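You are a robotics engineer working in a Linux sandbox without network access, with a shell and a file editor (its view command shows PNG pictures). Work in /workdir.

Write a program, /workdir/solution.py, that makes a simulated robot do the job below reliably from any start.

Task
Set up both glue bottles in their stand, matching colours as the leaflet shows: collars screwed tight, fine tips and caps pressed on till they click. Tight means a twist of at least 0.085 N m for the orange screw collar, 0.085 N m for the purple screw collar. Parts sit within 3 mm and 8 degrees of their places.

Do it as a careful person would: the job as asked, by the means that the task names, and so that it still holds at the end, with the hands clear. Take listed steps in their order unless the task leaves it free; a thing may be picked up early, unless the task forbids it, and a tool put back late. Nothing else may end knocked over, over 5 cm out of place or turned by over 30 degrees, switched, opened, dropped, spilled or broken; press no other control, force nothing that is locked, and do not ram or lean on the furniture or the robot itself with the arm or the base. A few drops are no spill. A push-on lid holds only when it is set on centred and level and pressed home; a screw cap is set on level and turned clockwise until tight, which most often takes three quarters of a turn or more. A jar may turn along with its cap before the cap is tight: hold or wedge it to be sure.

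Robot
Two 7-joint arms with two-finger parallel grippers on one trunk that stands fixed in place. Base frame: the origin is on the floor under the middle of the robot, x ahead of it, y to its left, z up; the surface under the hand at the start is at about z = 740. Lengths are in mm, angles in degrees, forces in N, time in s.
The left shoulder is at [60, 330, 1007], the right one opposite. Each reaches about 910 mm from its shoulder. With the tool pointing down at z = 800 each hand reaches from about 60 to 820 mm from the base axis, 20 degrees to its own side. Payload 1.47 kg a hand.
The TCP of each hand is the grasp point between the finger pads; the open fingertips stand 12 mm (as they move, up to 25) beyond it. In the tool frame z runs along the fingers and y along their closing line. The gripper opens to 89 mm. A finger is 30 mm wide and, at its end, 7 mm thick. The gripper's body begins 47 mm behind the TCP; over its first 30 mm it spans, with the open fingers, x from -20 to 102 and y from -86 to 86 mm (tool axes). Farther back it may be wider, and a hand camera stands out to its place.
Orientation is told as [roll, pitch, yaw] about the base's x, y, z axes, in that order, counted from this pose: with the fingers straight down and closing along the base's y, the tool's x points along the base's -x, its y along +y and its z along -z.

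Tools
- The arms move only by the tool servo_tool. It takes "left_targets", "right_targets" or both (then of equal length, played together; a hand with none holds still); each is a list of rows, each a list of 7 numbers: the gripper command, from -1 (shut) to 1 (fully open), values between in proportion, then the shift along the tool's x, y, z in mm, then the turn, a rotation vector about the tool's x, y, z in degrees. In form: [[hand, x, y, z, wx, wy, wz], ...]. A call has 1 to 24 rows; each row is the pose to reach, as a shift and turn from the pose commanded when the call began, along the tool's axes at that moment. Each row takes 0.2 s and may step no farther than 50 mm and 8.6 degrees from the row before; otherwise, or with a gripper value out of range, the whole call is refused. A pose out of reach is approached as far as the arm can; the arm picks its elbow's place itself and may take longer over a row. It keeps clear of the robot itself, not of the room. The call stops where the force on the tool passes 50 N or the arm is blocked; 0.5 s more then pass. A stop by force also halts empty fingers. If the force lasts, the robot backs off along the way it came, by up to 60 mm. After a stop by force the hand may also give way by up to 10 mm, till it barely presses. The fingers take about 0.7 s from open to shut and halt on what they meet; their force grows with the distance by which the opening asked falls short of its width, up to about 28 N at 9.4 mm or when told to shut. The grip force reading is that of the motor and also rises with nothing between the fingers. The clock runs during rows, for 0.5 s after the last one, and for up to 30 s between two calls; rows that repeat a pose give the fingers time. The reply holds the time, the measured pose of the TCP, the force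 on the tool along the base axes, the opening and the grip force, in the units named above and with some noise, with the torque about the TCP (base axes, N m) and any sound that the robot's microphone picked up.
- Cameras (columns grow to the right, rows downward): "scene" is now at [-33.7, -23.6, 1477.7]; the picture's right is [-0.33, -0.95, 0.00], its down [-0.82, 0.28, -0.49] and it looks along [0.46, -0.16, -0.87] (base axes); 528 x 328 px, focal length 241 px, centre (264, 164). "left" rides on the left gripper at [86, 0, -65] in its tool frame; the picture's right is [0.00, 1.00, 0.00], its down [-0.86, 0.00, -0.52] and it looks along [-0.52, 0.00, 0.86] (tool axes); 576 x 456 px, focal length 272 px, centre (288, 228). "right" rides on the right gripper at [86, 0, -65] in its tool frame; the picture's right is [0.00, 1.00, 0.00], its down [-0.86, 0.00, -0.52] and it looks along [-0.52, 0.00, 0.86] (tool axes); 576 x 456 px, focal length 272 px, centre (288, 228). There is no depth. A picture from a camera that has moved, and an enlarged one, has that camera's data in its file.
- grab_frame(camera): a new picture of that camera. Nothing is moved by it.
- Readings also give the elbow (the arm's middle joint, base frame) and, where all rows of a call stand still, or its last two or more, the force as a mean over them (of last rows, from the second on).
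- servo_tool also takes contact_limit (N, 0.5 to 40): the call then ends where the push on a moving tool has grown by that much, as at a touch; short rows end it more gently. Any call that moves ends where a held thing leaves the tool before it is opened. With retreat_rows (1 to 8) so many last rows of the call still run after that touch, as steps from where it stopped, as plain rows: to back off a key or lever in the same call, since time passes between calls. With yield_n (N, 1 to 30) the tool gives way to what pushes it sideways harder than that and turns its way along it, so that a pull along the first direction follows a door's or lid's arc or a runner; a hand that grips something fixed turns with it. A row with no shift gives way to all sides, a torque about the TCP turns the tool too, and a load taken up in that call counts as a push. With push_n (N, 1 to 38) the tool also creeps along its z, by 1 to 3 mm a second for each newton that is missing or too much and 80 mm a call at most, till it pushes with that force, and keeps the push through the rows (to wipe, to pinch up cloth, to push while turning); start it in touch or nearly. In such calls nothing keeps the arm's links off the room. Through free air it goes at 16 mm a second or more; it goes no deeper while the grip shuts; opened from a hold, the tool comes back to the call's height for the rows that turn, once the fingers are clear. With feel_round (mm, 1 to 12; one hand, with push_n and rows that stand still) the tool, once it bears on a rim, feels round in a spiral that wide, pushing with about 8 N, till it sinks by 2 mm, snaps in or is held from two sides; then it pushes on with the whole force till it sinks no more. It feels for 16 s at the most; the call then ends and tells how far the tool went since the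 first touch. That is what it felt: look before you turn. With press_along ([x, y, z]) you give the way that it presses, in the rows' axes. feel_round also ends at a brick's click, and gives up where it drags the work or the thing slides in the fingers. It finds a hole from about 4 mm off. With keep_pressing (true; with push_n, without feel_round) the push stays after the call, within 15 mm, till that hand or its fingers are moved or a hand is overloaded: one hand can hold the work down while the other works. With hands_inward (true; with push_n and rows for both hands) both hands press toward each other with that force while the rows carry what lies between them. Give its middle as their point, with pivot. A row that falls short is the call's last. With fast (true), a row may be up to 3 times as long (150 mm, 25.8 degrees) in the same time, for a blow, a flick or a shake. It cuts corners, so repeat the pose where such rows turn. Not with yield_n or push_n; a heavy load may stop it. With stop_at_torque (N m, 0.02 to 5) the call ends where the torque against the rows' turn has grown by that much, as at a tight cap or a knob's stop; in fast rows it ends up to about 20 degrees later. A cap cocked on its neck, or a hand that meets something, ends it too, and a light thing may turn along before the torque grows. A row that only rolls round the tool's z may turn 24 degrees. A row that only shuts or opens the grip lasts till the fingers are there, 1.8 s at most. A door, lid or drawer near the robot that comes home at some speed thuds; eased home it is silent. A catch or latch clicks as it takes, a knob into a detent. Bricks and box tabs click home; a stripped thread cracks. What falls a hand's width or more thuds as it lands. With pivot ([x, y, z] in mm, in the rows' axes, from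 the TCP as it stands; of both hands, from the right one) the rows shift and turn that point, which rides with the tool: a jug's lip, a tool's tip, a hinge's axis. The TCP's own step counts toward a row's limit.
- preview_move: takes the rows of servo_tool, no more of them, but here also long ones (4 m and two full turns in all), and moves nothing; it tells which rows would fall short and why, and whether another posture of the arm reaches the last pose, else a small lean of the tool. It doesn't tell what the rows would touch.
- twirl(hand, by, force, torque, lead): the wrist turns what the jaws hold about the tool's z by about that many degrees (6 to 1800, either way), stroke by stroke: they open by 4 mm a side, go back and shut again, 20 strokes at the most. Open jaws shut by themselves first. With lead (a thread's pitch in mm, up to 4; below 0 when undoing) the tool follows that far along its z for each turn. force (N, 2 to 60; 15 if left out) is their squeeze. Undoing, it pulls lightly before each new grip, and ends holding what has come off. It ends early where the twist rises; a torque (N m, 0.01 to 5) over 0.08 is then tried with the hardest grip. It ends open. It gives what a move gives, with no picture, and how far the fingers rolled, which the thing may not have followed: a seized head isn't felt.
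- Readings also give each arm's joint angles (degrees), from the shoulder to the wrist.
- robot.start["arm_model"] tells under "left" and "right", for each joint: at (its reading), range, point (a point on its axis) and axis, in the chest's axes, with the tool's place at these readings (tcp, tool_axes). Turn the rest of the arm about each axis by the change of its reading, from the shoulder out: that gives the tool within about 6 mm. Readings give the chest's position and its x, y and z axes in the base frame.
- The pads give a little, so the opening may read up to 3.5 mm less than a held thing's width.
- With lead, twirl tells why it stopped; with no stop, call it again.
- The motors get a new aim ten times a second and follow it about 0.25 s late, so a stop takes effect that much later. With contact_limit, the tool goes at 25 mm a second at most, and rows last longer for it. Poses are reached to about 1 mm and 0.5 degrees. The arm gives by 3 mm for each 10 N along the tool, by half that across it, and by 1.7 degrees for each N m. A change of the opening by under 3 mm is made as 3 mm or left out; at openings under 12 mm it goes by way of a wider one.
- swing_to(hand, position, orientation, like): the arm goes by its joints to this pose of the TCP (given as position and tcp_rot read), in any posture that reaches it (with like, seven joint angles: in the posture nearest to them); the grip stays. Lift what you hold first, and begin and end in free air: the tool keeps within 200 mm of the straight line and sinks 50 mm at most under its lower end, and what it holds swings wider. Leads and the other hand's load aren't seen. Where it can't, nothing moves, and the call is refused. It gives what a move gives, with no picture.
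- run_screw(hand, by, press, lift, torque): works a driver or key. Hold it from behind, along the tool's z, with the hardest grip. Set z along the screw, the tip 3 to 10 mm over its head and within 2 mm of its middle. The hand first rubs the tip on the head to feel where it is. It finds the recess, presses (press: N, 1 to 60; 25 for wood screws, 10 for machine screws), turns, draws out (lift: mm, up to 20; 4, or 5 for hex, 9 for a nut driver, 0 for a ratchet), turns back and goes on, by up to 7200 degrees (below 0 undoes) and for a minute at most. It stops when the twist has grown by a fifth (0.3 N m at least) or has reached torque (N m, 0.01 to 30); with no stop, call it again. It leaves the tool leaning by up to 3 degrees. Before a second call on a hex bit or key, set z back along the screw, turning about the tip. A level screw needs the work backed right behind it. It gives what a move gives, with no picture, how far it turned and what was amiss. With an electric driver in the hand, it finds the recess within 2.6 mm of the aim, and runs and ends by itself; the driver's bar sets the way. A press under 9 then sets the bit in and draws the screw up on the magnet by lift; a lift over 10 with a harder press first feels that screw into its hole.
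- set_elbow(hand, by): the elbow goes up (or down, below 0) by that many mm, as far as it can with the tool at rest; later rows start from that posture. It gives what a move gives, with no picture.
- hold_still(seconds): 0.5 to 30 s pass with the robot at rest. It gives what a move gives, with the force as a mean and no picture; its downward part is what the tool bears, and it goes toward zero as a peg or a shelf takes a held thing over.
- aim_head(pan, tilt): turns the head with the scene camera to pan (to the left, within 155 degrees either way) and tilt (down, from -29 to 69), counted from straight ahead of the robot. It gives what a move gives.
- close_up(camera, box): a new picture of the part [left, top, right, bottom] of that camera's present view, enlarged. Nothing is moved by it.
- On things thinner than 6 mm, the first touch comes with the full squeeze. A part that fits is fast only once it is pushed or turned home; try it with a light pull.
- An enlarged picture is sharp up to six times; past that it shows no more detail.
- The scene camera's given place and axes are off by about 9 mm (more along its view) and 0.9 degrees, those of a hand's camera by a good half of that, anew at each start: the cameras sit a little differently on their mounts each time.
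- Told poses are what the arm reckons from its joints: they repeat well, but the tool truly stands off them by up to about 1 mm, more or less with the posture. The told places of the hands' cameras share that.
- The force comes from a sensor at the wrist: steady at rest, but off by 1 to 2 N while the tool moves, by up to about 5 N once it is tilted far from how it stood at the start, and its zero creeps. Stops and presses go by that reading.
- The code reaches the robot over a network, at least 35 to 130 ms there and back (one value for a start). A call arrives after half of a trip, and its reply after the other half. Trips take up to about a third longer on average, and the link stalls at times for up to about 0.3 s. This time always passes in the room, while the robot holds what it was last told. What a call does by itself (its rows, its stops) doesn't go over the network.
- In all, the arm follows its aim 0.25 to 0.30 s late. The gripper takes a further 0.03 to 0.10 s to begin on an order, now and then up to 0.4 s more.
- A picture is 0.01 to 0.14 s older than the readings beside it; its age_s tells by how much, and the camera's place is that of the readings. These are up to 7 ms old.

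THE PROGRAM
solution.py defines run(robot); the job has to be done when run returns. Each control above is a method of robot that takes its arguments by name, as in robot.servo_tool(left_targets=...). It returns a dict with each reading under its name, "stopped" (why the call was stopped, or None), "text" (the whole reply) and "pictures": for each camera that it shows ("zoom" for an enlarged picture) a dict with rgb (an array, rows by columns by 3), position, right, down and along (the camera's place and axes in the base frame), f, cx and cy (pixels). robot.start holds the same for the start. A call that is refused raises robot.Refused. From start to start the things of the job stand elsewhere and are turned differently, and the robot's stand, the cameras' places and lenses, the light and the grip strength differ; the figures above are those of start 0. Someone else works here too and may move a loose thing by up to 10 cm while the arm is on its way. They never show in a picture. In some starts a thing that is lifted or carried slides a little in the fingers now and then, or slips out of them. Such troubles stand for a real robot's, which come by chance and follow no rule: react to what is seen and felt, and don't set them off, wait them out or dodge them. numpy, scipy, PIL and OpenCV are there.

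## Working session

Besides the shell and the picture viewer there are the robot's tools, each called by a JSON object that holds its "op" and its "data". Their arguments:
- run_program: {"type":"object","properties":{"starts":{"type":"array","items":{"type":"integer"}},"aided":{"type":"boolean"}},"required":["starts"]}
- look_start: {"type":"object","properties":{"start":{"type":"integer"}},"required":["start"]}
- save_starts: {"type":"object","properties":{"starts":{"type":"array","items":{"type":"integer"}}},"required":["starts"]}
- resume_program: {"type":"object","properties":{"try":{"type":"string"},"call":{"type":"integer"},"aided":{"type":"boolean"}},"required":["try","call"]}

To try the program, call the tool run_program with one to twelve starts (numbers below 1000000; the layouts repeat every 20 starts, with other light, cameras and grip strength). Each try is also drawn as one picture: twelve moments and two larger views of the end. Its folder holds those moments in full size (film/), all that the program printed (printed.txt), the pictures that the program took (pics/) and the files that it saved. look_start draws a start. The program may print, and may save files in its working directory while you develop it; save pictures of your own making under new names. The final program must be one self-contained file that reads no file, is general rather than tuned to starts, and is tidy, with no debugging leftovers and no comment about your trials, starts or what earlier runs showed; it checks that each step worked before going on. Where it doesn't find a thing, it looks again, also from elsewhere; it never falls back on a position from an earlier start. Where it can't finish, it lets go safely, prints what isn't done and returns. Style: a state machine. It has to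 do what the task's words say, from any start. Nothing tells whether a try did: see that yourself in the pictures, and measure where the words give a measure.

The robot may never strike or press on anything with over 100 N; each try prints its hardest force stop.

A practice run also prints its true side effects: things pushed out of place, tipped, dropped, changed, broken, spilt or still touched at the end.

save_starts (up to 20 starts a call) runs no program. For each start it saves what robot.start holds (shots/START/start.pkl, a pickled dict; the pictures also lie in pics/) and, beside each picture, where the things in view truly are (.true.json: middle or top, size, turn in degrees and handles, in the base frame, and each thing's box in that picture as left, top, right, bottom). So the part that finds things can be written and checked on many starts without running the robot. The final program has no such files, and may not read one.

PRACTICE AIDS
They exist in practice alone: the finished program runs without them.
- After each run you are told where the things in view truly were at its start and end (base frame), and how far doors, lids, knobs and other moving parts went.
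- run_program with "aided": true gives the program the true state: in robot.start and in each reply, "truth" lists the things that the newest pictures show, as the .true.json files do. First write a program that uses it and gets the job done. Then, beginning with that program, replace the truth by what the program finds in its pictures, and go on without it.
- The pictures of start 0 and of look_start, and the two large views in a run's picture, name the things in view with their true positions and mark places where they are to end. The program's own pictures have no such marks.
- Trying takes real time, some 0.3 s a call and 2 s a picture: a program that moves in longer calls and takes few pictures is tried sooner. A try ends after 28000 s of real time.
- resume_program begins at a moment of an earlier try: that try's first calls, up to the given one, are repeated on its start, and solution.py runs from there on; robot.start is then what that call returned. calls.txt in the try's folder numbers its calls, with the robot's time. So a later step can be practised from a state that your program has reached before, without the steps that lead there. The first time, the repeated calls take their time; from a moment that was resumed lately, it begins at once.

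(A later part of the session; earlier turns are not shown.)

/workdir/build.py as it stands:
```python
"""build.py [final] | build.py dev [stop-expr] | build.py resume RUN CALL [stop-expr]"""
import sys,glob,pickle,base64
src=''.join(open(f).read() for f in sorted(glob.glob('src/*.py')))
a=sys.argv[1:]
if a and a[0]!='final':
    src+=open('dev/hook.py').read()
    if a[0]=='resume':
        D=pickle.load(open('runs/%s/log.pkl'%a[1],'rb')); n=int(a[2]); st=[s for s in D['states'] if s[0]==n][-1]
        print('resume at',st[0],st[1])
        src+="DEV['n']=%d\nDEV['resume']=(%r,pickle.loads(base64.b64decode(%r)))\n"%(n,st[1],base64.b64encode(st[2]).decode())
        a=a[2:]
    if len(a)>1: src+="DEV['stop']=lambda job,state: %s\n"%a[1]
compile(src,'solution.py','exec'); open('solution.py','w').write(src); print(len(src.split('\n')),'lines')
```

```bash
cd /workdir && cat src/f_scene.py
```

```text
# ------------------------------------------------------------------------------- what is where on the table

FLOOR_GAP = 0.9
TABLE_EDGE = -235.0
BOARD_LOW, BOARD_HIGH, BOARD_TOP = np.array([-165, -290]), np.array([95, 290]), -28.0
STAND_BOXES = Boxes([((-28, -75, BOARD_TOP), (28, 75, 0)), ((-36, -83, BOARD_TOP), (36, 83, -14))])
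PEG_BOXES = Boxes([((x - half, y - half, BOARD_TOP), (x + half, y + half, -19))
                   for x, y, half in ((-75, -150, 3), (15, -150, 4.5), (-70, 225, 3), (15, 235, 4.5))])
LEAFLET_BOXES = Boxes([((-150, -240, 0), (3, 240, 310))])
BACKGROUND_BOXES = Boxes([((340, -900, -40), (400, 500, 330))])
MAST_AND_SHOULDERS = Pose(np.zeros(3), np.eye(3)), Boxes([
    ((-70, -45, 700), (45, 45, 1500)), ((-20, 250, 700), (140, 410, 1100)), ((-20, -410, 700), (140, -250, 1100))])
RING = Surface((0, 0.0), (0, 19, 27.5), (0.3, 19, 27.5), (0.3, 0.0))


@dataclass(eq=False)
class Part:
    colour: str
    kind: str
    pose: Pose = None       # None while it is carried or lost
    fitted: bool = False
    tight: bool = False     # it has taken its twist, or its press
    tries: int = 0

    def __str__(self):
        return f"{self.colour} {self.kind}"

    @property
    def shape(self):
        return SHAPES[self.kind]

    @property
    def middle(self):
        return self.pose(self.shape.paint.middle)

    @property
    def is_lying(self):
        return 15 < self.pose.tilt < 165


class Scene:
    """What is known of the things on the table, and how much room they leave."""

    def __init__(self):
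        self.stand = None
        self.leaflet = None
        self.parts = {(colour, kind): Part(colour, kind) for kind in KINDS for colour in COLOURS}

    def placed(self, but=()):
        return [part for part in self.parts.values() if part.pose and part not in but]

    def stack(self, part):
        """The parts that belong under this one, from the bottom up, and itself."""
        return [self.parts[part.colour, kind] for kind in KINDS[:KINDS.index(part.kind) + 1]]

    def socket(self, colour):
        return self.stand @ Pose(SOCKETS[colour], np.eye(3))

    def seat(self, part):
        """Where the part is to end."""
        below = self.socket(part.colour) if part.kind == "bottle" else self.stack(part)[-2].pose
        return Pose(below.advanced(part.shape.seat).p, self.stand.R)

    def ground(self, points, margin=0.0):
        """The height of table, board or stand under the points, with their edges taken a margin farther out."""
        place = self.stand.inverse(points)[..., :2]
        on_board = ((place > BOARD_LOW - margin) & (place < BOARD_HIGH + margin)).all(axis=-1)
        on_stand = (abs(place) < STAND_BOXES.high[0, :2] + margin).all(axis=-1)
        return self.stand.p[2] + np.select([on_stand, on_board], [0, BOARD_TOP], -STAND_HEIGHT)

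    def height(self, points, margin=0.0):
        """How far the lowest of the points is above the ground."""
        return float((points[:, 2] - self.ground(points, margin)).min())

    def clears_ground(self, tool, gap):
        return self.height(tool(gripper_boxes(round(gap)).points), 2) > FLOOR_GAP - 0.1

    def fixtures(self):
        known = [(self.stand, STAND_BOXES), (self.stand, PEG_BOXES), (self.stand, BACKGROUND_BOXES),
                 (self.leaflet, LEAFLET_BOXES)]
        return [(pose, boxes) for pose, boxes in known if pose]

    def blinds(self, but=()):
        """What may hide a part from a camera."""
        return self.fixtures() + [(part.pose, part.shape.body.box) for part in self.placed(but)
                                  if part.fitted or part.kind == "bottle"]

    def alike(self, colour, but=()):
        """The known surfaces of this colour."""
        return [(RING, self.socket(colour))] + [(part.shape.paint, part.pose) for part in self.placed(but)
                                                if part.colour == colour]

    def room(self, hand, pose, opening=None, but=(), alone=False):
        """How near the hand and its load would come to anything but the ground (and if alone, the other hand)."""
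        others = [MAST_AND_SHOULDERS, *self.fixtures(), *([] if alone else hand.other.bodies(hand.other.pose))]
        cloud = np.concatenate([np.zeros((0, 3))] + [part.pose(part.shape.body.points[::7]) for part in self.placed(but)])
        return min(min(boxes.distance(place.inverse(cloud)), *(separation((place, boxes), other) for other in others))
                   for place, boxes in hand.bodies(pose, opening))

    def free_air(self, hand, pose, opening=None, alone=False):
        """The same, and also above every loose part, wherever it may have got to."""
        tallest = max((part.shape.body.top for part in self.parts.values() if not part.fitted and part is not hand.load),
                      default=0)
        lowest = min(place(boxes.points)[:, 2].min() for place, boxes in hand.bodies(pose, opening))
        return min(lowest - (TABLE + STAND_HEIGHT + BOARD_TOP + tallest), self.room(hand, pose, opening, alone=alone))


# -------------------------------------------------------------------------------------------------- moving

TRAVEL_HEIGHTS = (0, 850, 880, 910, 945, 980, 1020, 1070)
AIR = 12.0


def lifted(pose, height, way):
    return pose.moved(way * max(height - pose.p[2], 0) / way[2])


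def passable(scene, hand, low, high, opening):
    """Whether the straight way up from a pose is nowhere tighter than that pose."""
    shares = np.linspace(0, 1, int(np.linalg.norm(high.p - low.p) / 25) + 2)[1:]
    need = min(scene.room(hand, low, opening), AIR) - 2
    return high.p[2] == low.p[2] or all(scene.room(hand, low.moved(share * (high.p - low.p)), opening) > need
                                        for share in shares)


def plan_route(scene, hand, goal, opening=None):
    """Where to rise to, where to swing to and with which joint angles, so that the goal lies straight ahead; or None."""
    here, arm = hand.pose, hand.arm
    if arm.solve(goal) is None:
        return None
    for height, upright in itertools.product(TRAVEL_HEIGHTS, (False, True)):
        start, end = (lifted(pose, height, UP if upright else -pose.axis) for pose in (here, goal))
        first, last = arm.solve(start, hand.joints), arm.solve(end)
        if first is None or last is None or min(scene.free_air(hand, pose, opening) for pose in (start, end)) < AIR:
            continue
        sweep = abs(last - first).sum()
        shares = np.linspace(0, 1, int(sweep / 15) + 3)[1:-1]
        margins = AIR + np.sin(np.pi * shares) * min(sweep / 8, 22)
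        path = (arm.forward(first + share * (last - first))[0].moved(-hand.offset) for share in shares)
        if (all(scene.free_air(hand, pose, opening) > margin for pose, margin in zip(path, margins))
                and passable(scene, hand, here, start, opening) and passable(scene, hand, goal, end, opening)):
            return start, end, last
    return None


def travel(scene, hand, goal):
    """Rise, swing and descend.  A wide arc is swung in halves, since a swing has to keep near its straight line."""
    route = plan_route(scene, hand, goal)
    if route is None:
        raise Trouble(f"the {hand.name} hand finds no clear way")
    start, end, joints = route
    stopped = start.p[2] > hand.pose.p[2] + 1 and hand.line(start)
    halfway = (hand.joints + joints) / 2
    middle = hand.arm.forward(halfway)[0].moved(-hand.offset)
    if np.linalg.norm(middle.p - (start.p + end.p) / 2) > 120:
        stopped = stopped or hand.swing(middle, halfway)
    stopped = stopped or hand.swing(end, joints)
    stopped = stopped or (end.p[2] > goal.p[2] + 1 and hand.line(goal))
    if hand.has_dropped:
        raise Trouble(f"the {hand.load} slipped out")
    if stopped or np.linalg.norm(hand.pose.p - goal.p) > 8:
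        raise Trouble(f"the {hand.name} hand was stopped on its way")


def travel_to_any(scene, hand, goals):
    """Go to the first of the goals that has a clear way; tells whether one had."""
    for goal in goals:
        start = hand.pose
        try:
            travel(scene, hand, goal)
            return True
        except Trouble:
            stuck = np.linalg.norm(hand.step_to(start)) > 1 and scene.free_air(hand, hand.pose) < AIR / 2
            if stuck or hand.has_dropped:
                raise
    return False


def park(scene, hand):
    place = Pose(np.array([290.0, 560.0 * hand.side, 1020.0]), tool_down(0))
    if np.linalg.norm(hand.step_to(place)) > 20:
        travel(scene, hand, place)


# ------------------------------------------------------------------------------------------------- looking

def aim(point, camera_heading, elevation, distance):
    """The tool's pose that has the point in the middle of its camera's view."""
    camera = Pose(np.zeros(3), tool_down(camera_heading, CAMERA_DIP - elevation)) @ CAMERA
    return Pose(point - distance * camera.axis, camera.R) @ CAMERA.inverse


def look(hand, point=None, radius=None):
    """The whole view of the hand's camera, or an enlarged one round a point."""
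    if point is None:
        return View(hand, hand.link("grab_frame", camera=hand.name)["pictures"][hand.name])
    lens = hand.link.robot.start["pictures"][hand.name]
    size = np.array(np.shape(lens["rgb"])[1::-1])
    seen = (hand.pose @ hand.mount).inverse(point)
    half = size * np.clip(lens["f"] * radius / seen[2] / size[1], 1 / 12, 1 / 2)
    middle = np.clip(lens["f"] * seen[:2] / seen[2] + [lens["cx"], lens["cy"]], half, size - half)
    box = np.round(np.r_[middle - half, middle + half]).astype(int).tolist()
    return View(hand, hand.link("close_up", camera=hand.name, box=box)["pictures"]["zoom"])


def viewpoints(scene, hand, points, places, but=()):
    """Poses for the places (heading, elevation, distance), in their order but those that show the points best first."""
    bodies = scene.blinds(but) + hand.other.bodies(hand.other.pose)[:1]
    middle = (points.min(axis=0) + points.max(axis=0)) / 2
    poses = [aim(middle, *place) for place in places]
    shares = [in_sight((pose @ hand.mount).p, points, bodies).mean() for pose in poses]
    for index in np.argsort(np.linspace(0, 0.25, len(poses)) - shares):
        if shares[index] > 0.2 and scene.free_air(hand, poses[index]) > AIR + 3:
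            yield poses[index]


def look_twice(scene, hand, points, radius, places, but=()):
    """Two enlarged views of the points from different sides."""
    park(scene, hand.other)
    if hand.opening < FULL_OPENING:
        hand.grip(FULL_OPENING)
    views = []
    for _ in range(2):
        goals = (pose for pose in viewpoints(scene, hand, points, places, but)
                 if all(50 < abs(wrap(heading(pose.R[:, 1]) - heading(view.tool.R[:, 1]))) < 125 for view in views))
        if not travel_to_any(scene, hand, goals):
            raise Trouble(f"the {hand.name} hand finds no place to look from")
        views.append(look(hand, (points.min(axis=0) + points.max(axis=0)) / 2, radius))
    return views


# --------------------------------------------------------------------------------------------------- grips

LEDGES = (9.0, 1.0, 14.0)   # heights to stay above: the board's edge or a peg, bare ground, the foot of the stand


@dataclass(frozen=True)
class Grip:
    """A way to take a part: its pose in the tool's frame, its width between the pads and the opening before."""
    hold: Pose
    width: float
    opening: float


def pinch(shape, hold):
    """The width of a part between the pads, and the length of its axis along which they bear on it."""
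    heights = np.arange(0.25, shape.body.top, 0.5)
    widths, axis = shape.body.widths(heights, hold.R[1]), hold(np.outer(heights, UP))
    bite = PAD_SETBACK + 0.1 * widths.max() * abs(hold.axis[0])
    between = (abs(axis[:, 0]) < FINGER_HALF_WIDTH) & (axis[:, 2] < finger_reach(widths.max()) - bite) & (widths > 8)
    width = widths[between].max(initial=0)
    return width, (between & (widths > width - 1.2)).sum() / 2


def end_pose(shape, pose, closing, depth):
    """The tool along the axis of a part, its fingertips at this height of it."""
    reach = finger_reach(shape.body.widths(depth + 1, closing @ pose.R))
    return Pose(pose.advanced(depth + reach).p, axes(-pose.axis, closing))


def end_poses(part):
    """Poses of the tool along the axis of a standing part, each with a cost."""
    shape, pose = part.shape, part.pose
    for spin, extra, aside in itertools.product(range(0, 360, 15 if shape.round else 90), (0, 3, 6), (0, 7, -7)):
        tool = end_pose(shape, pose, pose.R @ level(spin), shape.end_depth + extra)
        yield tool.moved(aside * tool.R[:, 0]), extra + 2 * abs(aside) + (not shape.round) * 6 * abs(level(spin)[1])


def side_poses(scene, part):
    """Poses of the tool across a part, as deep as the ground lets them, each with a cost: least at its mouth end."""
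    shape, pose = part.shape, part.pose
    across = heading(pose.axis) + 90
    for angle in range(0, 360, 180 if part.is_lying else 30):
        for lean, extra, bite in itertools.product((0, 12, -12, 25, -25, 45, -45), (0, -1.5, 2, 8, 18, 28, 38), (12, 4)):
            rotation = axes(-UP, level(across + angle)) @ turn(0, lean, 0)
            along = pose.axis @ rotation
            width = shape.body.widths(shape.side_edge, rotation[:, 1] @ pose.R)
            corner = np.array([np.sign(along[0]) * FINGER_HALF_WIDTH, 0, finger_reach(width) - bite])
            tool = Pose(pose.advanced(shape.side_edge + extra).p - rotation @ corner, rotation)
            rise = max(FLOOR_GAP - scene.height(tool(gripper_boxes(round(width)).points), 2), 0)
            if abs(along[0]) > 0.55:
                yield tool.moved(rise * UP), (10 + abs(lean) / 5 + 15 * abs(along[2]) + abs(extra) + 4 * (along[0] > 0)
                                              + 2 * max(5 - bite + rise, 0))


def takeover(shape, hold, gap):
    """The grips along its axis that another hand can get on a held part, the best first."""
    giver = Pose(np.zeros(3), np.eye(3)), gripper_boxes(round(gap))
    closings = [level(90), level(-90)] if shape.round else [hold.R @ level(spin) for spin in (0, 180, 90, 270)]
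    for extra, closing in itertools.product(np.arange(0.5, 9, 1.0), closings):
        tool = end_pose(shape, hold, closing, shape.end_depth + extra)
        width, length = pinch(shape, tool.inverse @ hold)
        if length >= 2.5 and all(separation(giver, (tool, gripper_boxes(round(each)))) > 2.8 for each in (width, width + 14)):
            yield Grip(tool.inverse @ hold, width, width + 14)


def tool_over(seat, shape, hold, camera_heading, height=0.0):
    """The tool's pose that holds a part upright at a height over its seat, with the camera toward a heading."""
    across = tool_down(camera_heading) @ hold.R[:, 1]
    if not shape.round:
        across = np.copysign(1, across @ seat.R[:, 1]) * seat.R[:, 1]
    return Pose(seat.p + height * UP, axes(UP, across)) @ hold.inverse


def plan_pick(scene, hands, part, onward=True):
    """The hand and the grip with which to take a part, or None; onward: so that it can go on to its seat.

    The more often the part has been tried, the more freely the choice strays from the cheapest grip.
    """
    shape, options, chance = part.shape, [], np.random.default_rng(part.tries)
    poses = [*end_poses(part)] if part.pose.tilt < 40 else []
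    for (tool, cost), spare in itertools.product(poses + [*side_poses(scene, part)], (14, 8)):
        hold = tool.inverse @ part.pose
        width, length = pinch(shape, hold)
        grip = Grip(hold, width, width + spare)
        if length >= 4 and all(scene.clears_ground(tool, gap) for gap in (width, grip.opening)):
            cost += (14 - spare) / 2 + chance.uniform(0, 1.5 * max(part.tries - 3, 0))
            options += [(cost + hand_cost(scene, hand, part, tool), hand, grip) for hand in hands]
    options.sort(key=lambda option: option[0])
    for least_room, (_, hand, grip) in itertools.product((8, 3), options):
        if (not onward or goes_on(scene, hand, part, grip)) and accessible(scene, hand, part, grip, least_room):
            return hand, grip
    return None


def before(part, grip):
    """The pose of the tool just short of a grip, from which it takes a last look."""
    standoff = finger_reach(grip.opening) - grip.hold(part.shape.body.points)[:, 2].min() + 20
    return (part.pose @ grip.hold.inverse).advanced(-standoff)


def accessible(scene, hand, part, grip, least_room):
    tool = part.pose @ grip.hold.inverse
    return (all(scene.room(hand, tool.advanced(-back), grip.opening, [part]) > least_room for back in (0, 25))
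            and all(hand.arm.solve(tool.moved(rise * UP)) is not None for rise in (0, 45, 130))
            and plan_route(scene, hand, before(part, grip), grip.opening) is not None)


def straddles(scene, part, way):
    """Loose grips from above with a finger before and behind a part, as low as table, board, pegs or stand let them."""
    points = part.pose(part.shape.body.points)
    ahead, across = points @ way, np.cross(UP, way)
    middle = part.middle + way * ((ahead.min() + ahead.max()) / 2 - part.middle @ way)
    for rise, spare, aside, angle in itertools.product(LEDGES, (10, 5), (0, 10, -10, 16, -16), (90, -90)):
        opening = np.ptp(ahead) + spare
        height = points[:, 2].min() + rise + FLOOR_GAP
        tool = Pose(np.r_[(middle + aside * across)[:2], height + finger_reach(opening)], tool_down(heading(way) + angle))
        between = (abs(tool.inverse(points)[:, 0]) < FINGER_HALF_WIDTH - 2) & (points[:, 2] > height + 1)
        if (opening < FULL_OPENING and between.any() and np.ptp(ahead[between]) > 0.7 * np.ptp(ahead)
                and scene.clears_ground(tool, opening)):
            yield Grip(tool.inverse @ part.pose, np.ptp(ahead), opening)


def plan_rake(scene, hands, part, onward):
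    """For a part that lies too near something to be taken: a hand, a loose grip round it, and a way to draw it free."""
    pose, points = part.pose, part.pose(part.shape.body.points[::3])
    start = heading(pose.axis if part.is_lying else pose.R[:, 0] if part.kind == "bottle" else scene.stand.R[:, 0])
    bodies = scene.fixtures() + [(other.pose, other.shape.body.box) for other in scene.placed([part])]
    for distance, angle in itertools.product((15, 9, 28, 50, 80), (90, -90, 0, 180)):
        way = level(start + angle)
        swept = np.concatenate([points + step * way + UP for step in np.arange(4, distance + 5, 4)])
        if (scene.height(swept) < 0 or scene.stand.inverse(swept)[:, 0].min() < TABLE_EDGE + 12
                or any(boxes.distance(place.inverse(swept)) == 0 for place, boxes in bodies)):
            continue
        part.pose = pose.moved(distance * way)
        freed = plan_pick(scene, hands, part, onward)
        part.pose = pose
        for grip, hand in itertools.product(straddles(scene, part, way), (freed[0], freed[0].other)) if freed else ():
            tool, shift = pose @ grip.hold.inverse, (distance + (grip.opening - grip.width) / 2) * way
            if accessible(scene, hand, part, grip, FLOOR_GAP / 3) and all(
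                    scene.room(hand, tool.moved(share * shift), grip.opening, [part]) > FLOOR_GAP / 3
                    for share in (0.25, 0.5, 0.75, 1)):
                return hand, grip, shift
    return None


def along_fingers(hold):
    return hold.axis[2] < -0.75


def hand_cost(scene, hand, part, tool):
    """Long reaches to the part and to its seat count against a hand, and so does a wrist turned far round."""
    fitter = hand if along_fingers(tool.inverse @ part.pose) else hand.other
    stretches = np.array([hand.arm.stretch(tool.p), fitter.arm.stretch(scene.seat(part).p)])
    wrist = abs(wrap(heading(tool.R[:, 0]) - hand.arm.bearing(tool.p)))
    return (np.maximum(stretches - 520, 0) ** 2).sum() / 2500 + stretches[0] / 200 + (wrist / 110) ** 2


def goes_on(scene, hand, part, grip):
    """Whether the hand can fit a part so held, or hand it to the other for that."""
    if not along_fingers(grip.hold):
        hand, grip = hand.other, next(takeover(part.shape, grip.hold, grip.width), None)
    return grip is not None and hand.arm.solve(tool_over(scene.seat(part), part.shape, grip.hold, 0, 60)) is not None


def offers(scene, giver):
    """Poses in which the giver can hold its load out over the board, each with the other hand's grip on it."""
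    shape, taker = giver.load.shape, giver.other
    for grip in itertools.islice(takeover(shape, giver.hold, giver.gap), 4):
        relative = giver.hold @ grip.hold.inverse
        between = axes(relative.axis + UP, relative.axis - UP)
        for yaw, height, ahead in itertools.product((0, 25, -25), (95, 125, 160), (-125, -150, -95)):
            rotation = axes(-UP, level(90 * giver.side + yaw)) @ between.T
            place = np.array([scene.stand.p[0] + ahead, 0, scene.stand.p[2] + height])
            pose = Pose(place - rotation @ giver.hold.p, rotation)
            taking = [(pose @ relative).advanced(-back) for back in (0, 70)]
            if (min(scene.free_air(giver, pose), scene.free_air(taker, taking[0], grip.opening, alone=True)) > AIR + 3
                    and all(taker.arm.solve(each) is not None for each in taking)):
                yield pose


def resting_places(scene, hand):
    """Poses of the tool that rest its load on the board, standing or lying as it is held, the roomiest first."""
    shape, options = hand.load.shape, []
    for x, y, angle in itertools.product((-115, -85), range(-240, 241, 40), (90 * hand.side, 0)):
        held = tool_down(angle) @ hand.hold.R
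        axis = UP if along_fingers(hand.hold) else level(heading(held[:, 2]))
        across = held[:, 1] if along_fingers(hand.hold) or not shape.round else np.cross(UP, axis)
        pose = Pose(scene.stand([x, y, 0]), axes(axis, across)).advanced(-shape.body.middle[2])
        if shape.round:
            pose = Pose(pose.p, turn(*unit(np.cross(held[:, 2], axis)) * angle_between(held[:, 2], axis)) @ held)
        tool = pose @ hand.hold.inverse
        drop = min(scene.height(pose(shape.body.points)), scene.height(tool(gripper_boxes(round(hand.gap)).points)))
        tool = tool.moved(-drop * UP)
        options.append((abs(tool.p[1]) / 30 - scene.room(hand, tool, hand.gap + 14), len(options), tool))
    return [tool for *_, tool in sorted(options) if hand.arm.solve(tool) is not None]
```

```bash
cd /workdir && cat src/g_find.py dev/hook.py
```

```text
# ------------------------------------------------------------------------------------------ finding things

SURVEY_PLACES = ([(440, 200, 1050)], [(330, 120, 980), (520, 330, 1000)], [(270, 330, 1030), (560, 60, 1060)])
STAND_PLACES = ((0, 65, 230), (90, 35, 260), (90, 85, 230), (-90, 55, 200), (-170, 50, 230))
SURE = 0.62


def nearer(hands, point):
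    return max(hands, key=lambda hand: hand.side * point[1])


def views_from(scene, hand, poses, *zoom):
    park(scene, hand.other)
    if hand.opening < FULL_OPENING:
        hand.grip(FULL_OPENING)
    return [look(hand, *zoom) for pose in poses if travel_to_any(scene, hand, [pose])]


def survey(scene, hands, places):
    """Views all round from above, each hand on its own side."""
    return [view for hand in hands for view in views_from(
        scene, hand, [Pose(np.multiply(place, (1.0, hand.side, 1)), tool_down(angle * hand.side))
                      for place in places for angle in (0, -90, 90, 180)])]


def locate_fixtures(scene, hands, wide):
    """Find the stand in wide views, calibrate the cameras on it, and find the leaflet behind it."""
    guess = find_stand(wide, TABLE)
    if guess is None:
        raise Trouble("the stand is not in view")
    scene.stand, close, pairs = guess, [], []
    for hand in hands:
        close += views_from(scene, hand, [aim(guess.p, angle * hand.side, *rest) for angle, *rest in STAND_PLACES], guess.p, 75)
        pairs.append(views_from(scene, hand, [Pose(guess.p + (-40, aside * hand.side, 225), tool_down(0, -65))
                                              for aside in (0, 120)]))
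    rings = guess(list(SOCKETS.values()))
    scene.stand, miss = Calibration(hands, close + [view for view in sum(pairs, wide) if view.shows(rings).all()], guess).run()
    if miss > 0.6:
        raise Trouble("the views of the stand do not agree")
    points = np.concatenate([np.zeros((0, 3))] + [stereo_points(*pair) for pair in pairs if len(pair) == 2])
    behind_board = Pose(scene.stand([BOARD_HIGH[0] + 40, 0, -STAND_HEIGHT]), scene.stand.R @ turn(0, 30, 0) @ turn(0, 0, 180))
    scene.leaflet = find_leaflet(points, scene.stand, TABLE) or behind_board


def take_stock(scene, views, point, radius):
    """Recognise the loose parts round a point, and note where they lie."""
    for part in scene.placed():
        if not part.fitted and np.linalg.norm((part.middle - point)[:2]) < 0.6 * radius:
            part.pose = None
    for colour, pair in itertools.product(COLOURS, (views, views[::-1])):
        view = pair[0]
        for blob in blobs(unexplained(view, colour, scene.alike(colour)), 40 * view.scale(point) ** 2)[:4]:
            if np.linalg.norm(view.at_height(centroid(blob), point[2]) - point) > radius:
                continue
            sighting = recognise(colour, blob, pair, scene.ground, scene.blinds(), scene.alike(colour))
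            part, points = scene.parts[colour, sighting.kind], sighting.pose(SHAPES[sighting.kind].body.points)
            afloat = np.clip(0, scene.height(points, 2), scene.height(points, -2))
            if sighting.support > SURE and abs(afloat) < 4 and not part.fitted:
                part.pose = sighting.pose.moved(-afloat * UP)


def study(scene, hands, point, radius):
    hand = nearer(hands, point)
    around = np.array([point + 18 * level(angle) for angle in range(0, 360, 45)])
    places = [(angle * hand.side, elevation, distance) for elevation, distance in ((CAMERA_DIP, 250), (72, 290))
              for angle in (-90, 0, -150, 90, -45, 45, -120, 180, 135)]
    near = [part for part in scene.placed() if not part.fitted and np.linalg.norm(part.middle - point) < 0.6 * radius]
    take_stock(scene, look_twice(scene, hand, around, radius, places, near), point, radius)


def search(scene, hands, wide):
    """Study the coloured spots of wide views till no part is missing."""
    low, high = scene.stand.p + (-300, -460, -34), scene.stand.p + (260, 460, 35)
    for colour in COLOURS:
        own = [part for part in scene.parts.values() if part.colour == colour and not part.fitted]
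        for spot in coloured_spots(colour, wide, low, high, scene.blinds(), scene.alike(colour))[:12]:
            printed = LEAFLET_BOXES.distance(scene.leaflet.inverse(spot[None])) < 12
            known = any(part.pose and np.linalg.norm(part.middle - spot) < 0.7 * part.shape.body.top for part in own)
            if not printed and not known and not all(part.pose for part in own):
                with suppress(Trouble):
                    study(scene, hands, spot, 85)


def best_fit(scene, part, views, guesses, **options):
    """The best fit of a part from several guesses; the first one that is beyond doubt ends the search."""
    stack, best = [each for each in scene.parts.values() if each.colour == part.colour and each.fitted], None
    blinds, beside = scene.blinds([part, *stack]), scene.alike(part.colour, [part]) + options.pop("beside", [])
    for guess in guesses:
        sighting = fit(part.kind, part.colour, views, guess, blinds, beside, **options)
        if best is None or sighting.merit > best.merit + 0.06:
            best = sighting
        if best.support > 0.8:
            break
    return best


def measure_hold(scene, hand, views):
    """See how the hand's load sits between its pads, where it may have slid or turned."""
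    tool = hand.pose
    pads = tool.advanced(finger_reach(hand.gap) - 6).p
    guesses = [(tool @ hand.hold).turned(lean * tool.R[:, 1], pads).moved(tool.R @ (across, 0, along))
               for lean in (0, 14, -14, 30, -30) for across in (0, 6, -6) for along in (0, 6)]
    sighting = best_fit(scene, hand.load, views, guesses, shift=5, tilt=(0.5, 10, 0.5), frame=tool.R)
    if sighting.support < 0.45:
        raise Trouble(f"the {hand.load} is not to be seen in the fingers")
    hand.hold = tool.inverse @ sighting.pose


def measure_fitted(scene, part, views, beside):
    """See where exactly a part stands that has been fitted; tells whether it is there."""
    upright = Pose(part.pose.p, axes(UP, part.pose.R[:, 1]))
    sighting = best_fit(scene, part, views, [upright], beside=beside, reach=3, shift=(3, 3, 0.2), tilt=(0.3, 0.3, 10))
    if sighting.support > 0.35:
        part.pose = sighting.pose
    return sighting.support > 0.35


# ==== DEV HOOK (not part of the final program)
import pickle, time, traceback, base64, sys
_out = open('dev.txt', 'w')
_print = print
def print(*a, **k):
    _print(*a, file=_out, flush=True)
    if not str(a[0]).startswith((' ', '#', 'the ')):
        _print(str(a[0])[:600])
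np.set_printoptions(precision=1, suppress=True, linewidth=220)
DEV = dict(n=0, log=[], states=[], truth={}, t0=time.process_time())
_call = Link.__call__
def _logged(self, control, **a):
    DEV['n'] += 1
    try:
        r = _call(self, control, **a)
    except Trouble as t:
        DEV['log'].append((DEV['n'], control, a, str(t)))
        print('      #%d REFUSED %s' % (DEV['n'], str(t)[:230]))
        raise
    keep = {k: v for k, v in r.items() if k != 'pictures'}
    keep['pictures'] = {c: {k: v for k, v in p.items() if k != 'rgb'} for c, p in r.get('pictures', {}).items()}
    DEV['log'].append((DEV['n'], control, a, keep))
    for t in r.get('truth', []) or []:
        DEV['truth'][t['name']] = dict(t, n=DEV['n'])
    heard = [l for l in r['text'].split('\n') if l.startswith('heard')]
    if r.get('stopped') or heard:
        print('      #%d %s %s' % (DEV['n'], str(r.get('stopped'))[:150], heard))
    if DEV.get('verbose') and control == 'servo_tool':
        h = 'left' if 'left_targets' in a else 'right'
        print('      #%d %s p%s r%s F%s T%s gap %.1f' % (DEV['n'], h[0], np.array(r[h + '_position']), np.array(r[h + '_tcp_rot']), np.array(r[h + '_ft_force']), r[h + '_torque'], r[h + '_finger_gap']))
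    return r
Link.__call__ = _logged
def _true(colour, kind):
    for n, t in DEV['truth'].items():
        if n.startswith(colour) and kind in n and 'foam' not in n and DEV['n'] - t['n'] < 4:
            return t
def _cmp(colour, kind, pose):
    t, c = _true(colour, kind), pose(SHAPES[kind].body.middle)
    s = 'c%s tilt %.1f hd %.0f' % (c, pose.tilt, heading(pose.R[:, 1]) if pose.tilt < 40 else heading(pose.axis))
    return s + (' | err%s tilt %s yaw %s' % (c - t['centre'], t['tilt'], t['yaw']) if t else '')
_best_fit = best_fit
def best_fit(scene, part, views, guesses, **o):
    s = _best_fit(scene, part, views, guesses, **o)
    print('    #%d %s %s sup %.2f miss %.2f %s' % (DEV['n'], sys._getframe(1).f_code.co_name, part, s.support, s.miss, _cmp(part.colour, part.kind, s.pose)))
    return s
_recognise = recognise
def recognise(colour, *a):
    s = _recognise(colour, *a)
    print('    #%d recog %s %s sup %.2f miss %.2f %s' % (DEV['n'], colour, s.kind, s.support, s.miss, _cmp(colour, s.kind, s.pose)))
    return s
_press = press
def press(*a, **k):
    DEV['verbose'] = True
    try:
        r = _press(*a, **k)
    finally:
        DEV['verbose'] = False
    print('    #%d press -> %s' % (DEV['n'], r))
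    return r
_shut_on = shut_on
def shut_on(hand, width):
    r = _shut_on(hand, width)
    print('    #%d shut %s gap %.1f for %.1f' % (DEV['n'], hand.name, hand.gap, width))
    return r
_roll = roll
def roll(hand, angle, *a, **k):
    r = _roll(hand, angle, *a, **k)
    print('    #%d roll %.0f -> %s z %.1f yaw %.0f twist %.3f Fz %.1f' % (DEV['n'], angle, r, hand.pose.p[2], heading(hand.pose.R[:, 1]), hand.twist, hand.push))
    return r
def _pack(job):
    P = lambda p: p and (p.p, p.R)
    key = lambda p: p and (p.colour, p.kind)
    return dict(stand=P(job.scene.stand), leaflet=P(job.scene.leaflet),
                parts={k: dict(vars(p), pose=P(p.pose)) for k, p in job.scene.parts.items()},
                hands=[dict(mount=P(h.mount), offset=h.offset, wood_tint=h.wood_tint, opening=h.opening, load=key(h.load), hold=P(h.hold)) for h in job.hands],
                job={k: v for k, v in vars(job).items() if k not in ('hands', 'scene', 'part', 'hand', 'raking')}, part=key(job.part), hand=job.hand and job.hand.name)
def _unpack(job, d):
    P = lambda p: p and Pose(*p)
    job.scene.stand, job.scene.leaflet = P(d['stand']), P(d['leaflet'])
    for k, v in d['parts'].items():
        vars(job.scene.parts[k]).update(v, pose=P(v['pose']))
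    for h, v in zip(job.hands, d['hands']):
        vars(h).update(v, mount=P(v['mount']), hold=P(v['hold']), load=job.scene.parts.get(v['load']))
    vars(job).update(d['job'])
    job.part = job.scene.parts.get(d['part'])
    job.hand = {h.name: h for h in job.hands}.get(d['hand'])
def _wrap(state):
    inner = getattr(Job, state.name.lower())
    def method(self):
        if DEV.get('resume'):
            name, packed = DEV.pop('resume')
            _unpack(self, packed)
            return State[name]
        DEV['states'].append((DEV['n'], state.name, pickle.dumps(_pack(self))))
        if DEV.get('stop') and DEV['stop'](self, state):
            return State.DONE
        if state is not State.CHOOSE:
            print('#%d t%.0f cpu%.0f %s %s %s' % (DEV['n'], self.hands[0].link.readings['time'], time.process_time() - DEV['t0'], state.name, self.part, self.hand and self.hand.name), flush=True)
        return inner(self)
    setattr(Job, state.name.lower(), method)
for _s in State:
    if _s is not State.DONE:
        _wrap(_s)
_run = run
def run(robot):
    try:
        _run(robot)
    except Exception:
        print(traceback.format_exc())
    finally:
        start = {k: v for k, v in robot.start.items() if k != 'pictures'}
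        start['pictures'] = {c: dict(p, rgb=np.zeros((*np.shape(p['rgb'])[:2], 0))) for c, p in robot.start.get('pictures', {}).items()}
        pickle.dump(dict(start=start, log=DEV['log'], states=DEV['states']), open('log.pkl', 'wb'))
```

```bash
cd /workdir && cat src/h_job.py
```

```text
# ------------------------------------------------------------------------------------------------ handling

LIGHT_PUSH, FIRM_PUSH = 4.0, 39.0
TIGHT_TWIST = 0.14
THREAD_PITCH = 1.75
SOCKET_PLAY = 12.0


def centred(hold):
    """A part's pose in the tool's frame once the pads have centred it and squared its axis."""
    axis = hold.axis * (1, 0, 1)
    squaring = turn(*np.degrees(np.cross(hold.axis, unit(axis))))
    return Pose(hold.p * (1, 0, 1), squaring @ hold.R)


def reach_in(hand, goal):
    """Go gently to the goal; a touch just short of it is the ground."""
    if hand.line(goal, pace=4, contact_limit=4):
        short = np.linalg.norm(goal.p - hand.pose.p)
        hand.line(hand.pose.advanced(-1))
        if short > 3.5:
            raise Trouble(f"the {hand.name} fingers touched something")


def shut_on(hand, width):
    """Shut the fingers; tells whether they hold something this wide."""
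    hand.grip(0)
    return -2.5 < hand.gap - width < 1.5


def release(hand):
    hand.grip(hand.gap + 14)
    if hand.load:
        hand.load.pose, hand.load = hand.pose @ hand.hold, None
    hand.line(hand.pose.advanced(-75))


def bear(hand, goal, down, loaded):
    """One step along the upright through the goal.  A load bends the arm outward, which is made up for."""
    pose = hand.pose
    shift = 0.85 * (goal.p - pose.p) * (1, 1, 0) - down * (UP + 0.22 * loaded * level(hand.arm.bearing(goal.p)))
    return hand.servo([np.r_[shift @ pose.R, 0.5 * turn_of(pose.R.T @ goal.R)]] * 2)


def press(hand, goal, force, overrun, keep=1.5):
    """Bear down till a click, a force or an overrun of the goal, then ease off to a small push.

    Tells whether it clicked, and how far above the goal the tool came to rest.
    """
    zero, clicks = hand.push, hand.link.clicks
    for _ in range(50):
        if hand.link.clicks > clicks or hand.push - zero > force or hand.pose.p[2] < goal.p[2] - overrun:
            break
        bear(hand, goal, 2.5, hand.push - zero > 2)
    height = hand.pose.p[2] - goal.p[2]
    for _ in range(20):
        if hand.push - zero < keep:
            break
        bear(hand, goal, -np.clip((hand.push - zero - keep) / 2, 0.8, 5), True)
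    return hand.link.clicks > clicks, height


def roll(hand, angle, pace, lead=0.0, axis=UP, **options):
    """Turn clockwise about an axis of the tool and follow a thread; tells whether something stopped it."""
    count = int(np.ceil(abs(angle) / pace))
    rows = [np.r_[axis * lead / 360, axis] * angle * (index + 1) / count for index in range(count)]
    return bool(rows and hand.servo(rows, **options)["stopped"])


# --------------------------------------------------------------------------------------- the state machine

class State(Enum):
    SURVEY = auto()
    CHOOSE = auto()
    FIND = auto()
    PICK = auto()
    RAKE = auto()
    HAND_OVER = auto()
    LAY_DOWN = auto()
    ALIGN = auto()
    STAND_IN = auto()
    START_THREAD = auto()
    SCREW = auto()
    PRESS = auto()
    CHECK = auto()
    REGRIP = auto()
    SQUARE = auto()
    RECOVER = auto()
    FINISH = auto()
    DONE = auto()


class Job:
    """Each state is the method of its name, which returns the next state."""

    MOST_TRIES = 14
    MOST_TROUBLES = 40

    def __init__(self, robot):
        link = Link(robot)
        self.hands = left, right = Hand(link, "left"), Hand(link, "right")
        left.other, right.other = right, left
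        self.scene = Scene()
        self.survey_places = list(SURVEY_PLACES)
        self.calibrated = False
        self.reviewed = False
        self.part = None    # the part that is being worked on
        self.hand = None    # the hand that works on it
        self.raking = None  # the plan to rake it free

    def run(self):
        state, troubles = State.SURVEY, 0
        while state is not State.DONE:
            try:
                state = getattr(self, state.name.lower())()
            except Trouble as trouble:
                print(f"{state.name}: {trouble}")
                troubles += 1
                state = State.RECOVER if troubles < self.MOST_TROUBLES else State.FINISH

    def park_both(self):
        with suppress(Trouble):
            park(self.scene, self.hands[0])
        for hand in self.hands[::-1]:
            park(self.scene, hand)

    def goal(self, height, camera_heading=None):
        """The pose of the working hand that has its load at this height over its seat."""
        if camera_heading is None:
            camera_heading = heading(self.hand.pose.R[:, 1]) + 90
        return tool_over(self.scene.seat(self.part), self.part.shape, self.hand.hold, camera_heading, height)

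    def reach_for(self, part, hand, grip):
        """Bring the open fingers round a part, after a last look from just before it."""
        self.hand = hand
        hand.grip(grip.opening)
        travel(self.scene, hand, before(part, grip))
        view = look(hand, part.middle, 0.6 * part.shape.body.top + 12)
        seen = best_fit(self.scene, part, [view], [part.pose], shift=(4, 4, 0.3), tilt=(1, 1, 6))
        shift = seen.pose(part.shape.paint.middle) - part.middle
        if seen.support < 0.45 or np.linalg.norm(shift) > 4:
            raise Trouble(f"the {part} is not where it was")
        part.pose = part.pose.turned(UP * turn_of(seen.pose.R @ part.pose.R.T), part.middle).moved(shift * (1, 1, 0))
        hand.settle(before(part, grip).advanced(15))
        reach_in(hand, part.pose @ grip.hold.inverse)

    def grasp(self, part, choice):
        if choice is None:
            raise Trouble(f"no grip fits the {part} where it is")
        hand, grip = choice
        self.reach_for(part, hand, grip)
        hand.hold = centred(hand.pose.inverse @ part.pose)
        if not shut_on(hand, grip.width):
            raise Trouble(f"the fingers did not get the {part}")

    def survey(self):
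        if not self.survey_places:
            return State.FINISH
        self.park_both()
        wide = survey(self.scene, self.hands, self.survey_places.pop(0))
        locate_fixtures(self.scene, self.hands, wide)
        self.calibrated = True
        search(self.scene, self.hands, wide)
        return State.CHOOSE

    def choose(self):
        """Go on with the first part that is not yet fitted; at the end look at both bottles once more."""
        scene = self.scene
        left = [part for part in scene.parts.values()
                if not part.fitted and all(each.tries < self.MOST_TRIES for each in scene.stack(part))]
        if not left and not self.reviewed:
            self.reviewed = True
            for part in scene.placed([self.part]):
                part.fitted &= part.kind != "cap"
            return State.CHOOSE
        if not left:
            return State.FINISH
        self.part = part = left[0]
        part.tries += 1
        on_stack = part.pose is None or np.linalg.norm((part.pose.p - scene.seat(part).p)[:2]) < 12
        return State.CHECK if on_stack else State.FIND

    def find(self):
        """Look closely at the part where it was last seen; if it is not there, search from more and more places."""
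        scene, part = self.scene, self.part
        for places in (None, *SURVEY_PLACES):
            if places:
                search(scene, self.hands, survey(scene, self.hands, places))
            if part.pose:
                study(scene, self.hands, part.middle, 75 if part.kind == "bottle" else 60)
            if part.pose:
                return State.PICK
        part.tries += self.MOST_TRIES // 2
        raise Trouble(f"the {part} is nowhere to be seen")

    def pick(self):
        """Take the part in a grip that leads on to its seat; failing that, rake it free or lay it somewhere better."""
        scene, part = self.scene, self.part
        self.park_both()
        for onward in (True, False):
            choice = plan_pick(scene, self.hands, part, onward)
            self.raking = None if choice else plan_rake(scene, self.hands, part, onward)
            if self.raking:
                return State.RAKE
            if choice:
                break
        self.grasp(part, choice)
        hand = self.hand
        hand.load, part.pose, part.tight = part, None, False
        if hand.line(hand.pose.moved(45 * UP), pace=15) or hand.has_dropped:
            raise Trouble(f"the {part} did not come along")
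        if not onward:
            return State.LAY_DOWN
        return State.ALIGN if along_fingers(hand.hold) else State.HAND_OVER

    def rake(self):
        """Draw the part out of its corner between the open fingers, which also keep it from rolling away."""
        hand, grip, shift = self.raking
        self.reach_for(self.part, hand, grip)
        hand.line(hand.pose.moved(shift), pace=2, contact_limit=10)
        hand.line(hand.pose.moved(-0.1 * shift), pace=1)
        hand.line(hand.pose.advanced(-60))
        self.part.pose = self.part.pose.moved(0.8 * shift)
        return State.CHOOSE

    def hand_over(self):
        """The other hand takes the part along its axis, so that its mouth points away from the fingers."""
        scene, part, giver, taker = self.scene, self.part, self.hand, self.hand.other

        def plan():
            grip = next(takeover(part.shape, giver.hold, giver.gap), None)
            if grip is None:
                raise Trouble(f"the {part} cannot be handed over as it is held")
            return grip, giver.pose @ giver.hold @ grip.hold.inverse

        if not travel_to_any(scene, giver, offers(scene, giver)):
            raise Trouble(f"there is no room to hand the {part} over")
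        grip, goal = plan()
        standoff = part.shape.body.top - part.shape.end_depth + 20
        taker.grip(grip.opening)
        travel(scene, taker, goal.advanced(-standoff))
        middle = (giver.pose @ giver.hold)(part.shape.paint.middle)
        measure_hold(scene, giver, [look(hand, middle, 0.5 * part.shape.body.top + 12) for hand in (giver, taker)])
        grip, goal = plan()
        taker.line(goal.advanced(-standoff))
        taker.settle(goal.advanced(15 - standoff))
        reach_in(taker, goal)
        for _ in range(2):
            hold = centred(taker.pose.inverse @ giver.pose @ giver.hold)
            if shut_on(taker, grip.width):
                break
            taker.grip(grip.opening)
            taker.line(taker.pose.advanced(-2))
        else:
            raise Trouble(f"the {taker.name} fingers did not get the {part}")
        giver.grip(giver.gap + 14)
        giver.load, taker.load, taker.hold, self.hand = None, part, hold, taker
        giver.line(giver.pose.advanced(-45).moved(15 * taker.pose.axis))
        return State.ALIGN

    def lay_down(self):
        """Rest the part on the board, to take it again in a better grip."""
        scene, hand = self.scene, self.hand
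        park(scene, hand.other)
        if not travel_to_any(scene, hand, [tool.moved(30 * UP) for tool in resting_places(scene, hand)]):
            raise Trouble(f"there is no room to lay the {self.part} down")
        hand.line(hand.pose.moved(-40 * UP), pace=4, contact_limit=3)
        release(hand)
        return State.CHOOSE

    def align(self):
        """Hold the part over its seat and let both cameras bring it into line."""
        scene, part, hand, observer = self.scene, self.part, self.hand, self.hand.other
        shape, below = part.shape, scene.stack(part)[-2:-1]
        park(scene, observer)
        headings = (0, -30 * hand.side, 30 * hand.side) if shape.round else (90 * hand.side, -90 * hand.side, 0)
        if not travel_to_any(scene, hand, [self.goal(shape.entry + 16, angle) for angle in headings]):
            raise Trouble(f"the {part} cannot be brought to its seat")
        points = np.concatenate([(hand.pose @ hand.hold)(shape.paint.points[::9]),
                                 *(each.pose(each.shape.paint.points[::9]) for each in below)])
        points = points[points[:, 2] > scene.stand.p[2] + 5]
        own = heading(hand.pose.R[:, 0])
        places = sorted(itertools.product(observer.side * np.arange(30, 181, 15), (14, 24), (200, 230, 270)),
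                        key=lambda place: place[2] / 100 + place[1] / 15 + 2 * abs(level(place[0] - own)[0]))
        across = [place for place in places if abs(level(place[0] - own)[1]) > 0.6]
        observer.grip(45)
        if not any(travel_to_any(scene, observer, viewpoints(scene, observer, points, each, below))
                   for each in (across, places)):
            raise Trouble(f"the {observer.name} hand finds no place to look from")
        middle, radius = (points.min(axis=0) + points.max(axis=0)) / 2 - 5 * UP, np.ptp(points[:, 2]) / 2 + 14
        for _ in range(5):
            views = [look(each, middle, radius) for each in (hand, observer)]
            measure_hold(scene, hand, views)
            for each in below:
                if not measure_fitted(scene, each, views, [(shape.paint, hand.pose @ hand.hold)]):
                    each.fitted = False
                    raise Trouble(f"the {each} is not in its place")
            if angle_between(hand.hold.axis, -UP) > shape.most_skew:
                raise Trouble(f"the {part} sits askew in the fingers")
            goal = self.goal(shape.entry + 5)
            way = hand.step_to(goal)
            if np.linalg.norm(way[:3]) < 1.2 and np.linalg.norm(way[3:]) < 1.5:
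                return {"bottle": State.STAND_IN, "collar": State.START_THREAD}.get(part.kind, State.PRESS)
            hand.line(goal)
            hand.settle(goal)
        raise Trouble(f"the {part} does not come into line")

    def stand_in(self):
        _, height = press(self.hand, self.goal(0), LIGHT_PUSH + 2, 8)
        if height > 3:
            raise Trouble(f"the {self.part} does not go into its socket")
        self.part.tight = True
        release(self.hand)
        return State.CHOOSE

    def start_thread(self):
        """Set the collar on the neck and give it a first turn about its own axis before the fingers let go."""
        hand, part = self.hand, self.part
        park(self.scene, hand.other)
        hand.settle(self.goal(part.shape.entry + 3))
        _, height = press(hand, self.goal(0), LIGHT_PUSH - 1, 0, keep=5)
        if hand.has_dropped or abs(height - part.shape.entry) > 5:
            raise Trouble(f"the {part} did not come to rest on the neck")
        angle = min(wrap(heading(hand.pose.R[:, 0]) - hand.arm.bearing(hand.pose.p)) + 140, 150)
        about = dict(axis=-hand.hold.axis, pivot=hand.hold.p.tolist())
        start = hand.pose
        if roll(hand, angle, 8, THREAD_PITCH, stop_at_torque=0.06, **about):
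            roll(hand, -abs(turn_of(start.R.T @ hand.pose.R)[2]) - 10, 8, THREAD_PITCH, **about)
            raise Trouble(f"the {part} does not take the thread")
        part.pose, hand.load = hand.pose @ hand.hold, None
        return State.SCREW

    def screw(self):
        """Turn the collar stroke by stroke till the wrist feels it tight, then turn the bottle back square."""
        scene, hand, part = self.scene, self.hand, self.part
        width, centre = hand.gap, scene.seat(part).advanced(part.shape.end_depth + 1 + finger_reach(hand.gap)).p
        bearing = hand.arm.bearing(centre)
        for _ in range(16):
            hand.grip(width + 12)
            now = heading(hand.pose.R[:, 1]) + 90
            hand.line(Pose(centre, tool_down(now)))
            roll(hand, wrap(now - bearing) - 140, 22)
            hand.settle(Pose(centre, tool_down(bearing + 140)))
            zero = hand.twist
            if not shut_on(hand, width):
                raise Trouble(f"the {part} is not on the neck")
            if roll(hand, 260, 13, THREAD_PITCH, stop_at_torque=0.06):
                for _ in range(10):
                    roll(hand, 4, 4)
                    if hand.twist - zero > TIGHT_TWIST:
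                        part.tight = True
                        roll(hand, -SOCKET_PLAY, 4, stop_at_torque=TIGHT_TWIST + 0.03)
                        part.pose = scene.seat(part)
                        release(hand)
                        return State.CHOOSE
        raise Trouble(f"the {part} does not come tight")

    def press(self):
        """Press a tip or cap on till it clicks; a cap that slides in the fingers is pressed from above."""
        hand, part = self.hand, self.part
        clicked, height = press(hand, self.goal(0), FIRM_PUSH, 7)
        if not clicked and height > 3.5:
            raise Trouble(f"the {part} does not go on")
        release(hand)
        part.pose, part.tight = self.scene.seat(part), True
        if not clicked and part.kind == "cap":
            hand.grip(0)
            top = Pose(part.pose.advanced(part.shape.body.top + finger_reach(0)).p, tool_down(0))
            hand.line(top.advanced(-12))
            press(hand, top, FIRM_PUSH, 4)
            release(hand)
        return State.CHOOSE

    def check(self):
        """Look at the bottle from two sides: is the part on it, home and upright, and the bottle square?"""
        scene, part = self.scene, self.part
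        shape, stack, socket = part.shape, scene.stack(part), scene.socket(part.colour)
        hand = nearer(self.hands, socket.p - scene.stand.p)
        top = scene.seat(part).p[2] + shape.body.top + shape.entry / 2 - socket.p[2]
        points = np.array([socket.p + 12 * level(angle) + height * UP
                           for angle in range(0, 360, 90) for height in np.linspace(5, top, 6)])
        places = [(angle * hand.side, elevation, distance) for elevation, distance in ((20, 230), (30, 260))
                  for angle in (50, 130, 35, 115, 65, 145, 90, 15)]
        views = look_twice(scene, hand, points, top / 2 + 14, places, stack)
        part.pose = None
        for each in stack[:-1]:
            measure_fitted(scene, each, views, [(shape.paint, scene.seat(part))])
        seat = scene.seat(part)
        guesses = [seat.advanced(height).turned(lean, seat.advanced(height).p) for height in np.arange(0, shape.entry + 2, 4)
                   for lean in ((0, 0, 0), (15, 0, 0), (-15, 0, 0), (0, 15, 0), (0, -15, 0))]
        sighting = best_fit(scene, part, views, guesses, shift=5, tilt=10)
        off = seat.inverse(sighting.pose.p)
        if sighting.support < 0.5 or np.linalg.norm(off[:2]) > 12:
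            return State.FIND
        part.pose = sighting.pose
        in_line = np.linalg.norm(off[:2]) < (3.5 if part.kind == "bottle" else 2) and part.pose.tilt < 6
        if in_line and abs(off[2]) < shape.home and (part.tight or part.kind == "bottle"):
            shift, twist = self.play()
            untidy = abs(twist) > 4 or (part.kind == "cap" and np.linalg.norm(shift) > 1.6)
            if untidy and len(stack) > 1 and part.tries < self.MOST_TRIES - 4:
                return State.SQUARE
            part.fitted = True
            print(f"the {part} is in its place")
            return State.CHOOSE
        return State.REGRIP if in_line and part.kind != "bottle" else State.PICK

    def play(self):
        """The level shift and the turn that would bring the bottle to the middle of its socket."""
        bottle, socket = self.scene.stack(self.part)[0].pose, self.scene.socket(self.part.colour)
        return (socket.p - bottle.p) * (1, 1, 0), wrap(heading(socket.R[:, 1]) - heading(bottle.R[:, 1]), 180)

    def regrip(self):
        """Take hold again of a part that is on but not home."""
        self.park_both()
        self.grasp(self.part, plan_pick(self.scene, self.hands, self.part))
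        return State.SCREW if self.part.kind == "collar" else State.PRESS

    def square(self):
        """Set the bottle square and centred in its socket, holding it by its tight collar."""
        collar = self.scene.parts[self.part.colour, "collar"]
        self.park_both()
        self.grasp(collar, plan_pick(self.scene, self.hands, collar))
        (shift, twist), pose = self.play(), self.hand.pose
        self.hand.settle(pose.turned(twist * UP, pose.p).moved(shift))
        release(self.hand)
        return State.CHOOSE

    def recover(self):
        """Draw both hands back, the empty one first; a part that is still held is laid down."""
        for hand in sorted(self.hands, key=lambda each: each.load is not None):
            if hand.has_dropped:
                hand.load = None
            if not hand.load and hand.opening == 0:
                hand.grip(hand.gap + 14)
            if self.scene.free_air(hand, hand.pose) < AIR:
                hand.line(hand.pose.advanced(-70))
        if not self.calibrated:
            return State.SURVEY
        return State.LAY_DOWN if self.hand and self.hand.load else State.CHOOSE

    def finish(self):
        """Let go of what is held, clear the hands and tell what is not done."""
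        for hand in self.hands:
            with suppress(Trouble):
                if hand.load:
                    hand.line(hand.pose.moved((TABLE - hand.pose.p[2]) * UP), pace=5, contact_limit=4)
                    release(hand)
        with suppress(Trouble):
            self.park_both()
        undone = [str(part) for part in self.scene.parts.values() if not part.fitted]
        print("not done: " + ", ".join(undone) if undone else "both glue bottles are set up")
        return State.DONE


def run(robot):
    Job(robot).run()
```

```bash
cd /workdir && python build.py dev && cat lg.sh moved.py | head -60
```

```text
1948 lines
#!/bin/bash
# lg.sh run [from] [to]
grep -v '^      #[0-9]* [lr] p' $(ls runs/$1/dev.txt runs/$1/printed.txt 2>/dev/null | head -1) | awk -v a=${2:-0} -v b=${3:-99999} '{ if (match($0,/#[0-9]+/)) n=substr($0,RSTART+1,RLENGTH-1)+0; if (n>=a && n<=b) print }' | cut -c1-${W:-170}
import sys,pickle,glob,numpy as np
for d in sorted(glob.glob('runs/%s*'%sys.argv[1])):
    try: D=pickle.load(open(d+'/log.pkl','rb'))
    except Exception: continue
    R=dict(D['start']); last={}; held={}; out=[]
    for n,c,a,r in D['log']:
        if not isinstance(r,dict): continue
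        R.update(r)
        for h in('left','right'): held.setdefault(h,[]).append((n,np.array(R[h+'_position']),R[h+'_finger_gap']))
        for t in r.get('truth') or []:
            if not t['name'].startswith(('orange','purple')) or 'foam' in t['name']: continue
            p=np.array(t['centre']); k=t['name']
            if k in last and np.linalg.norm(p-last[k][1])>8:
                m,q,tl=last[k]
                near=min(np.linalg.norm(x-q) for h in held for (i,x,g) in held[h] if i>=m-1)
                if near>45: out.append('%s #%d-%d %s->%s tilt %s->%s near %.0f'%(k.split()[0][0]+k.split()[-1],m,n,q.astype(int),p.astype(int),tl,t['tilt'],near))
            last[k]=(n,p,t['tilt'])
        if 'thud' in r['text'] or 'left the tool' in str(r.get('stopped')): out.append('#%d %s %s'%(n,c,'thud' if 'thud' in r['text'] else 'left'))
    print(d,len(D['log'])); [print('   ',o) for o in out[:9]]
```

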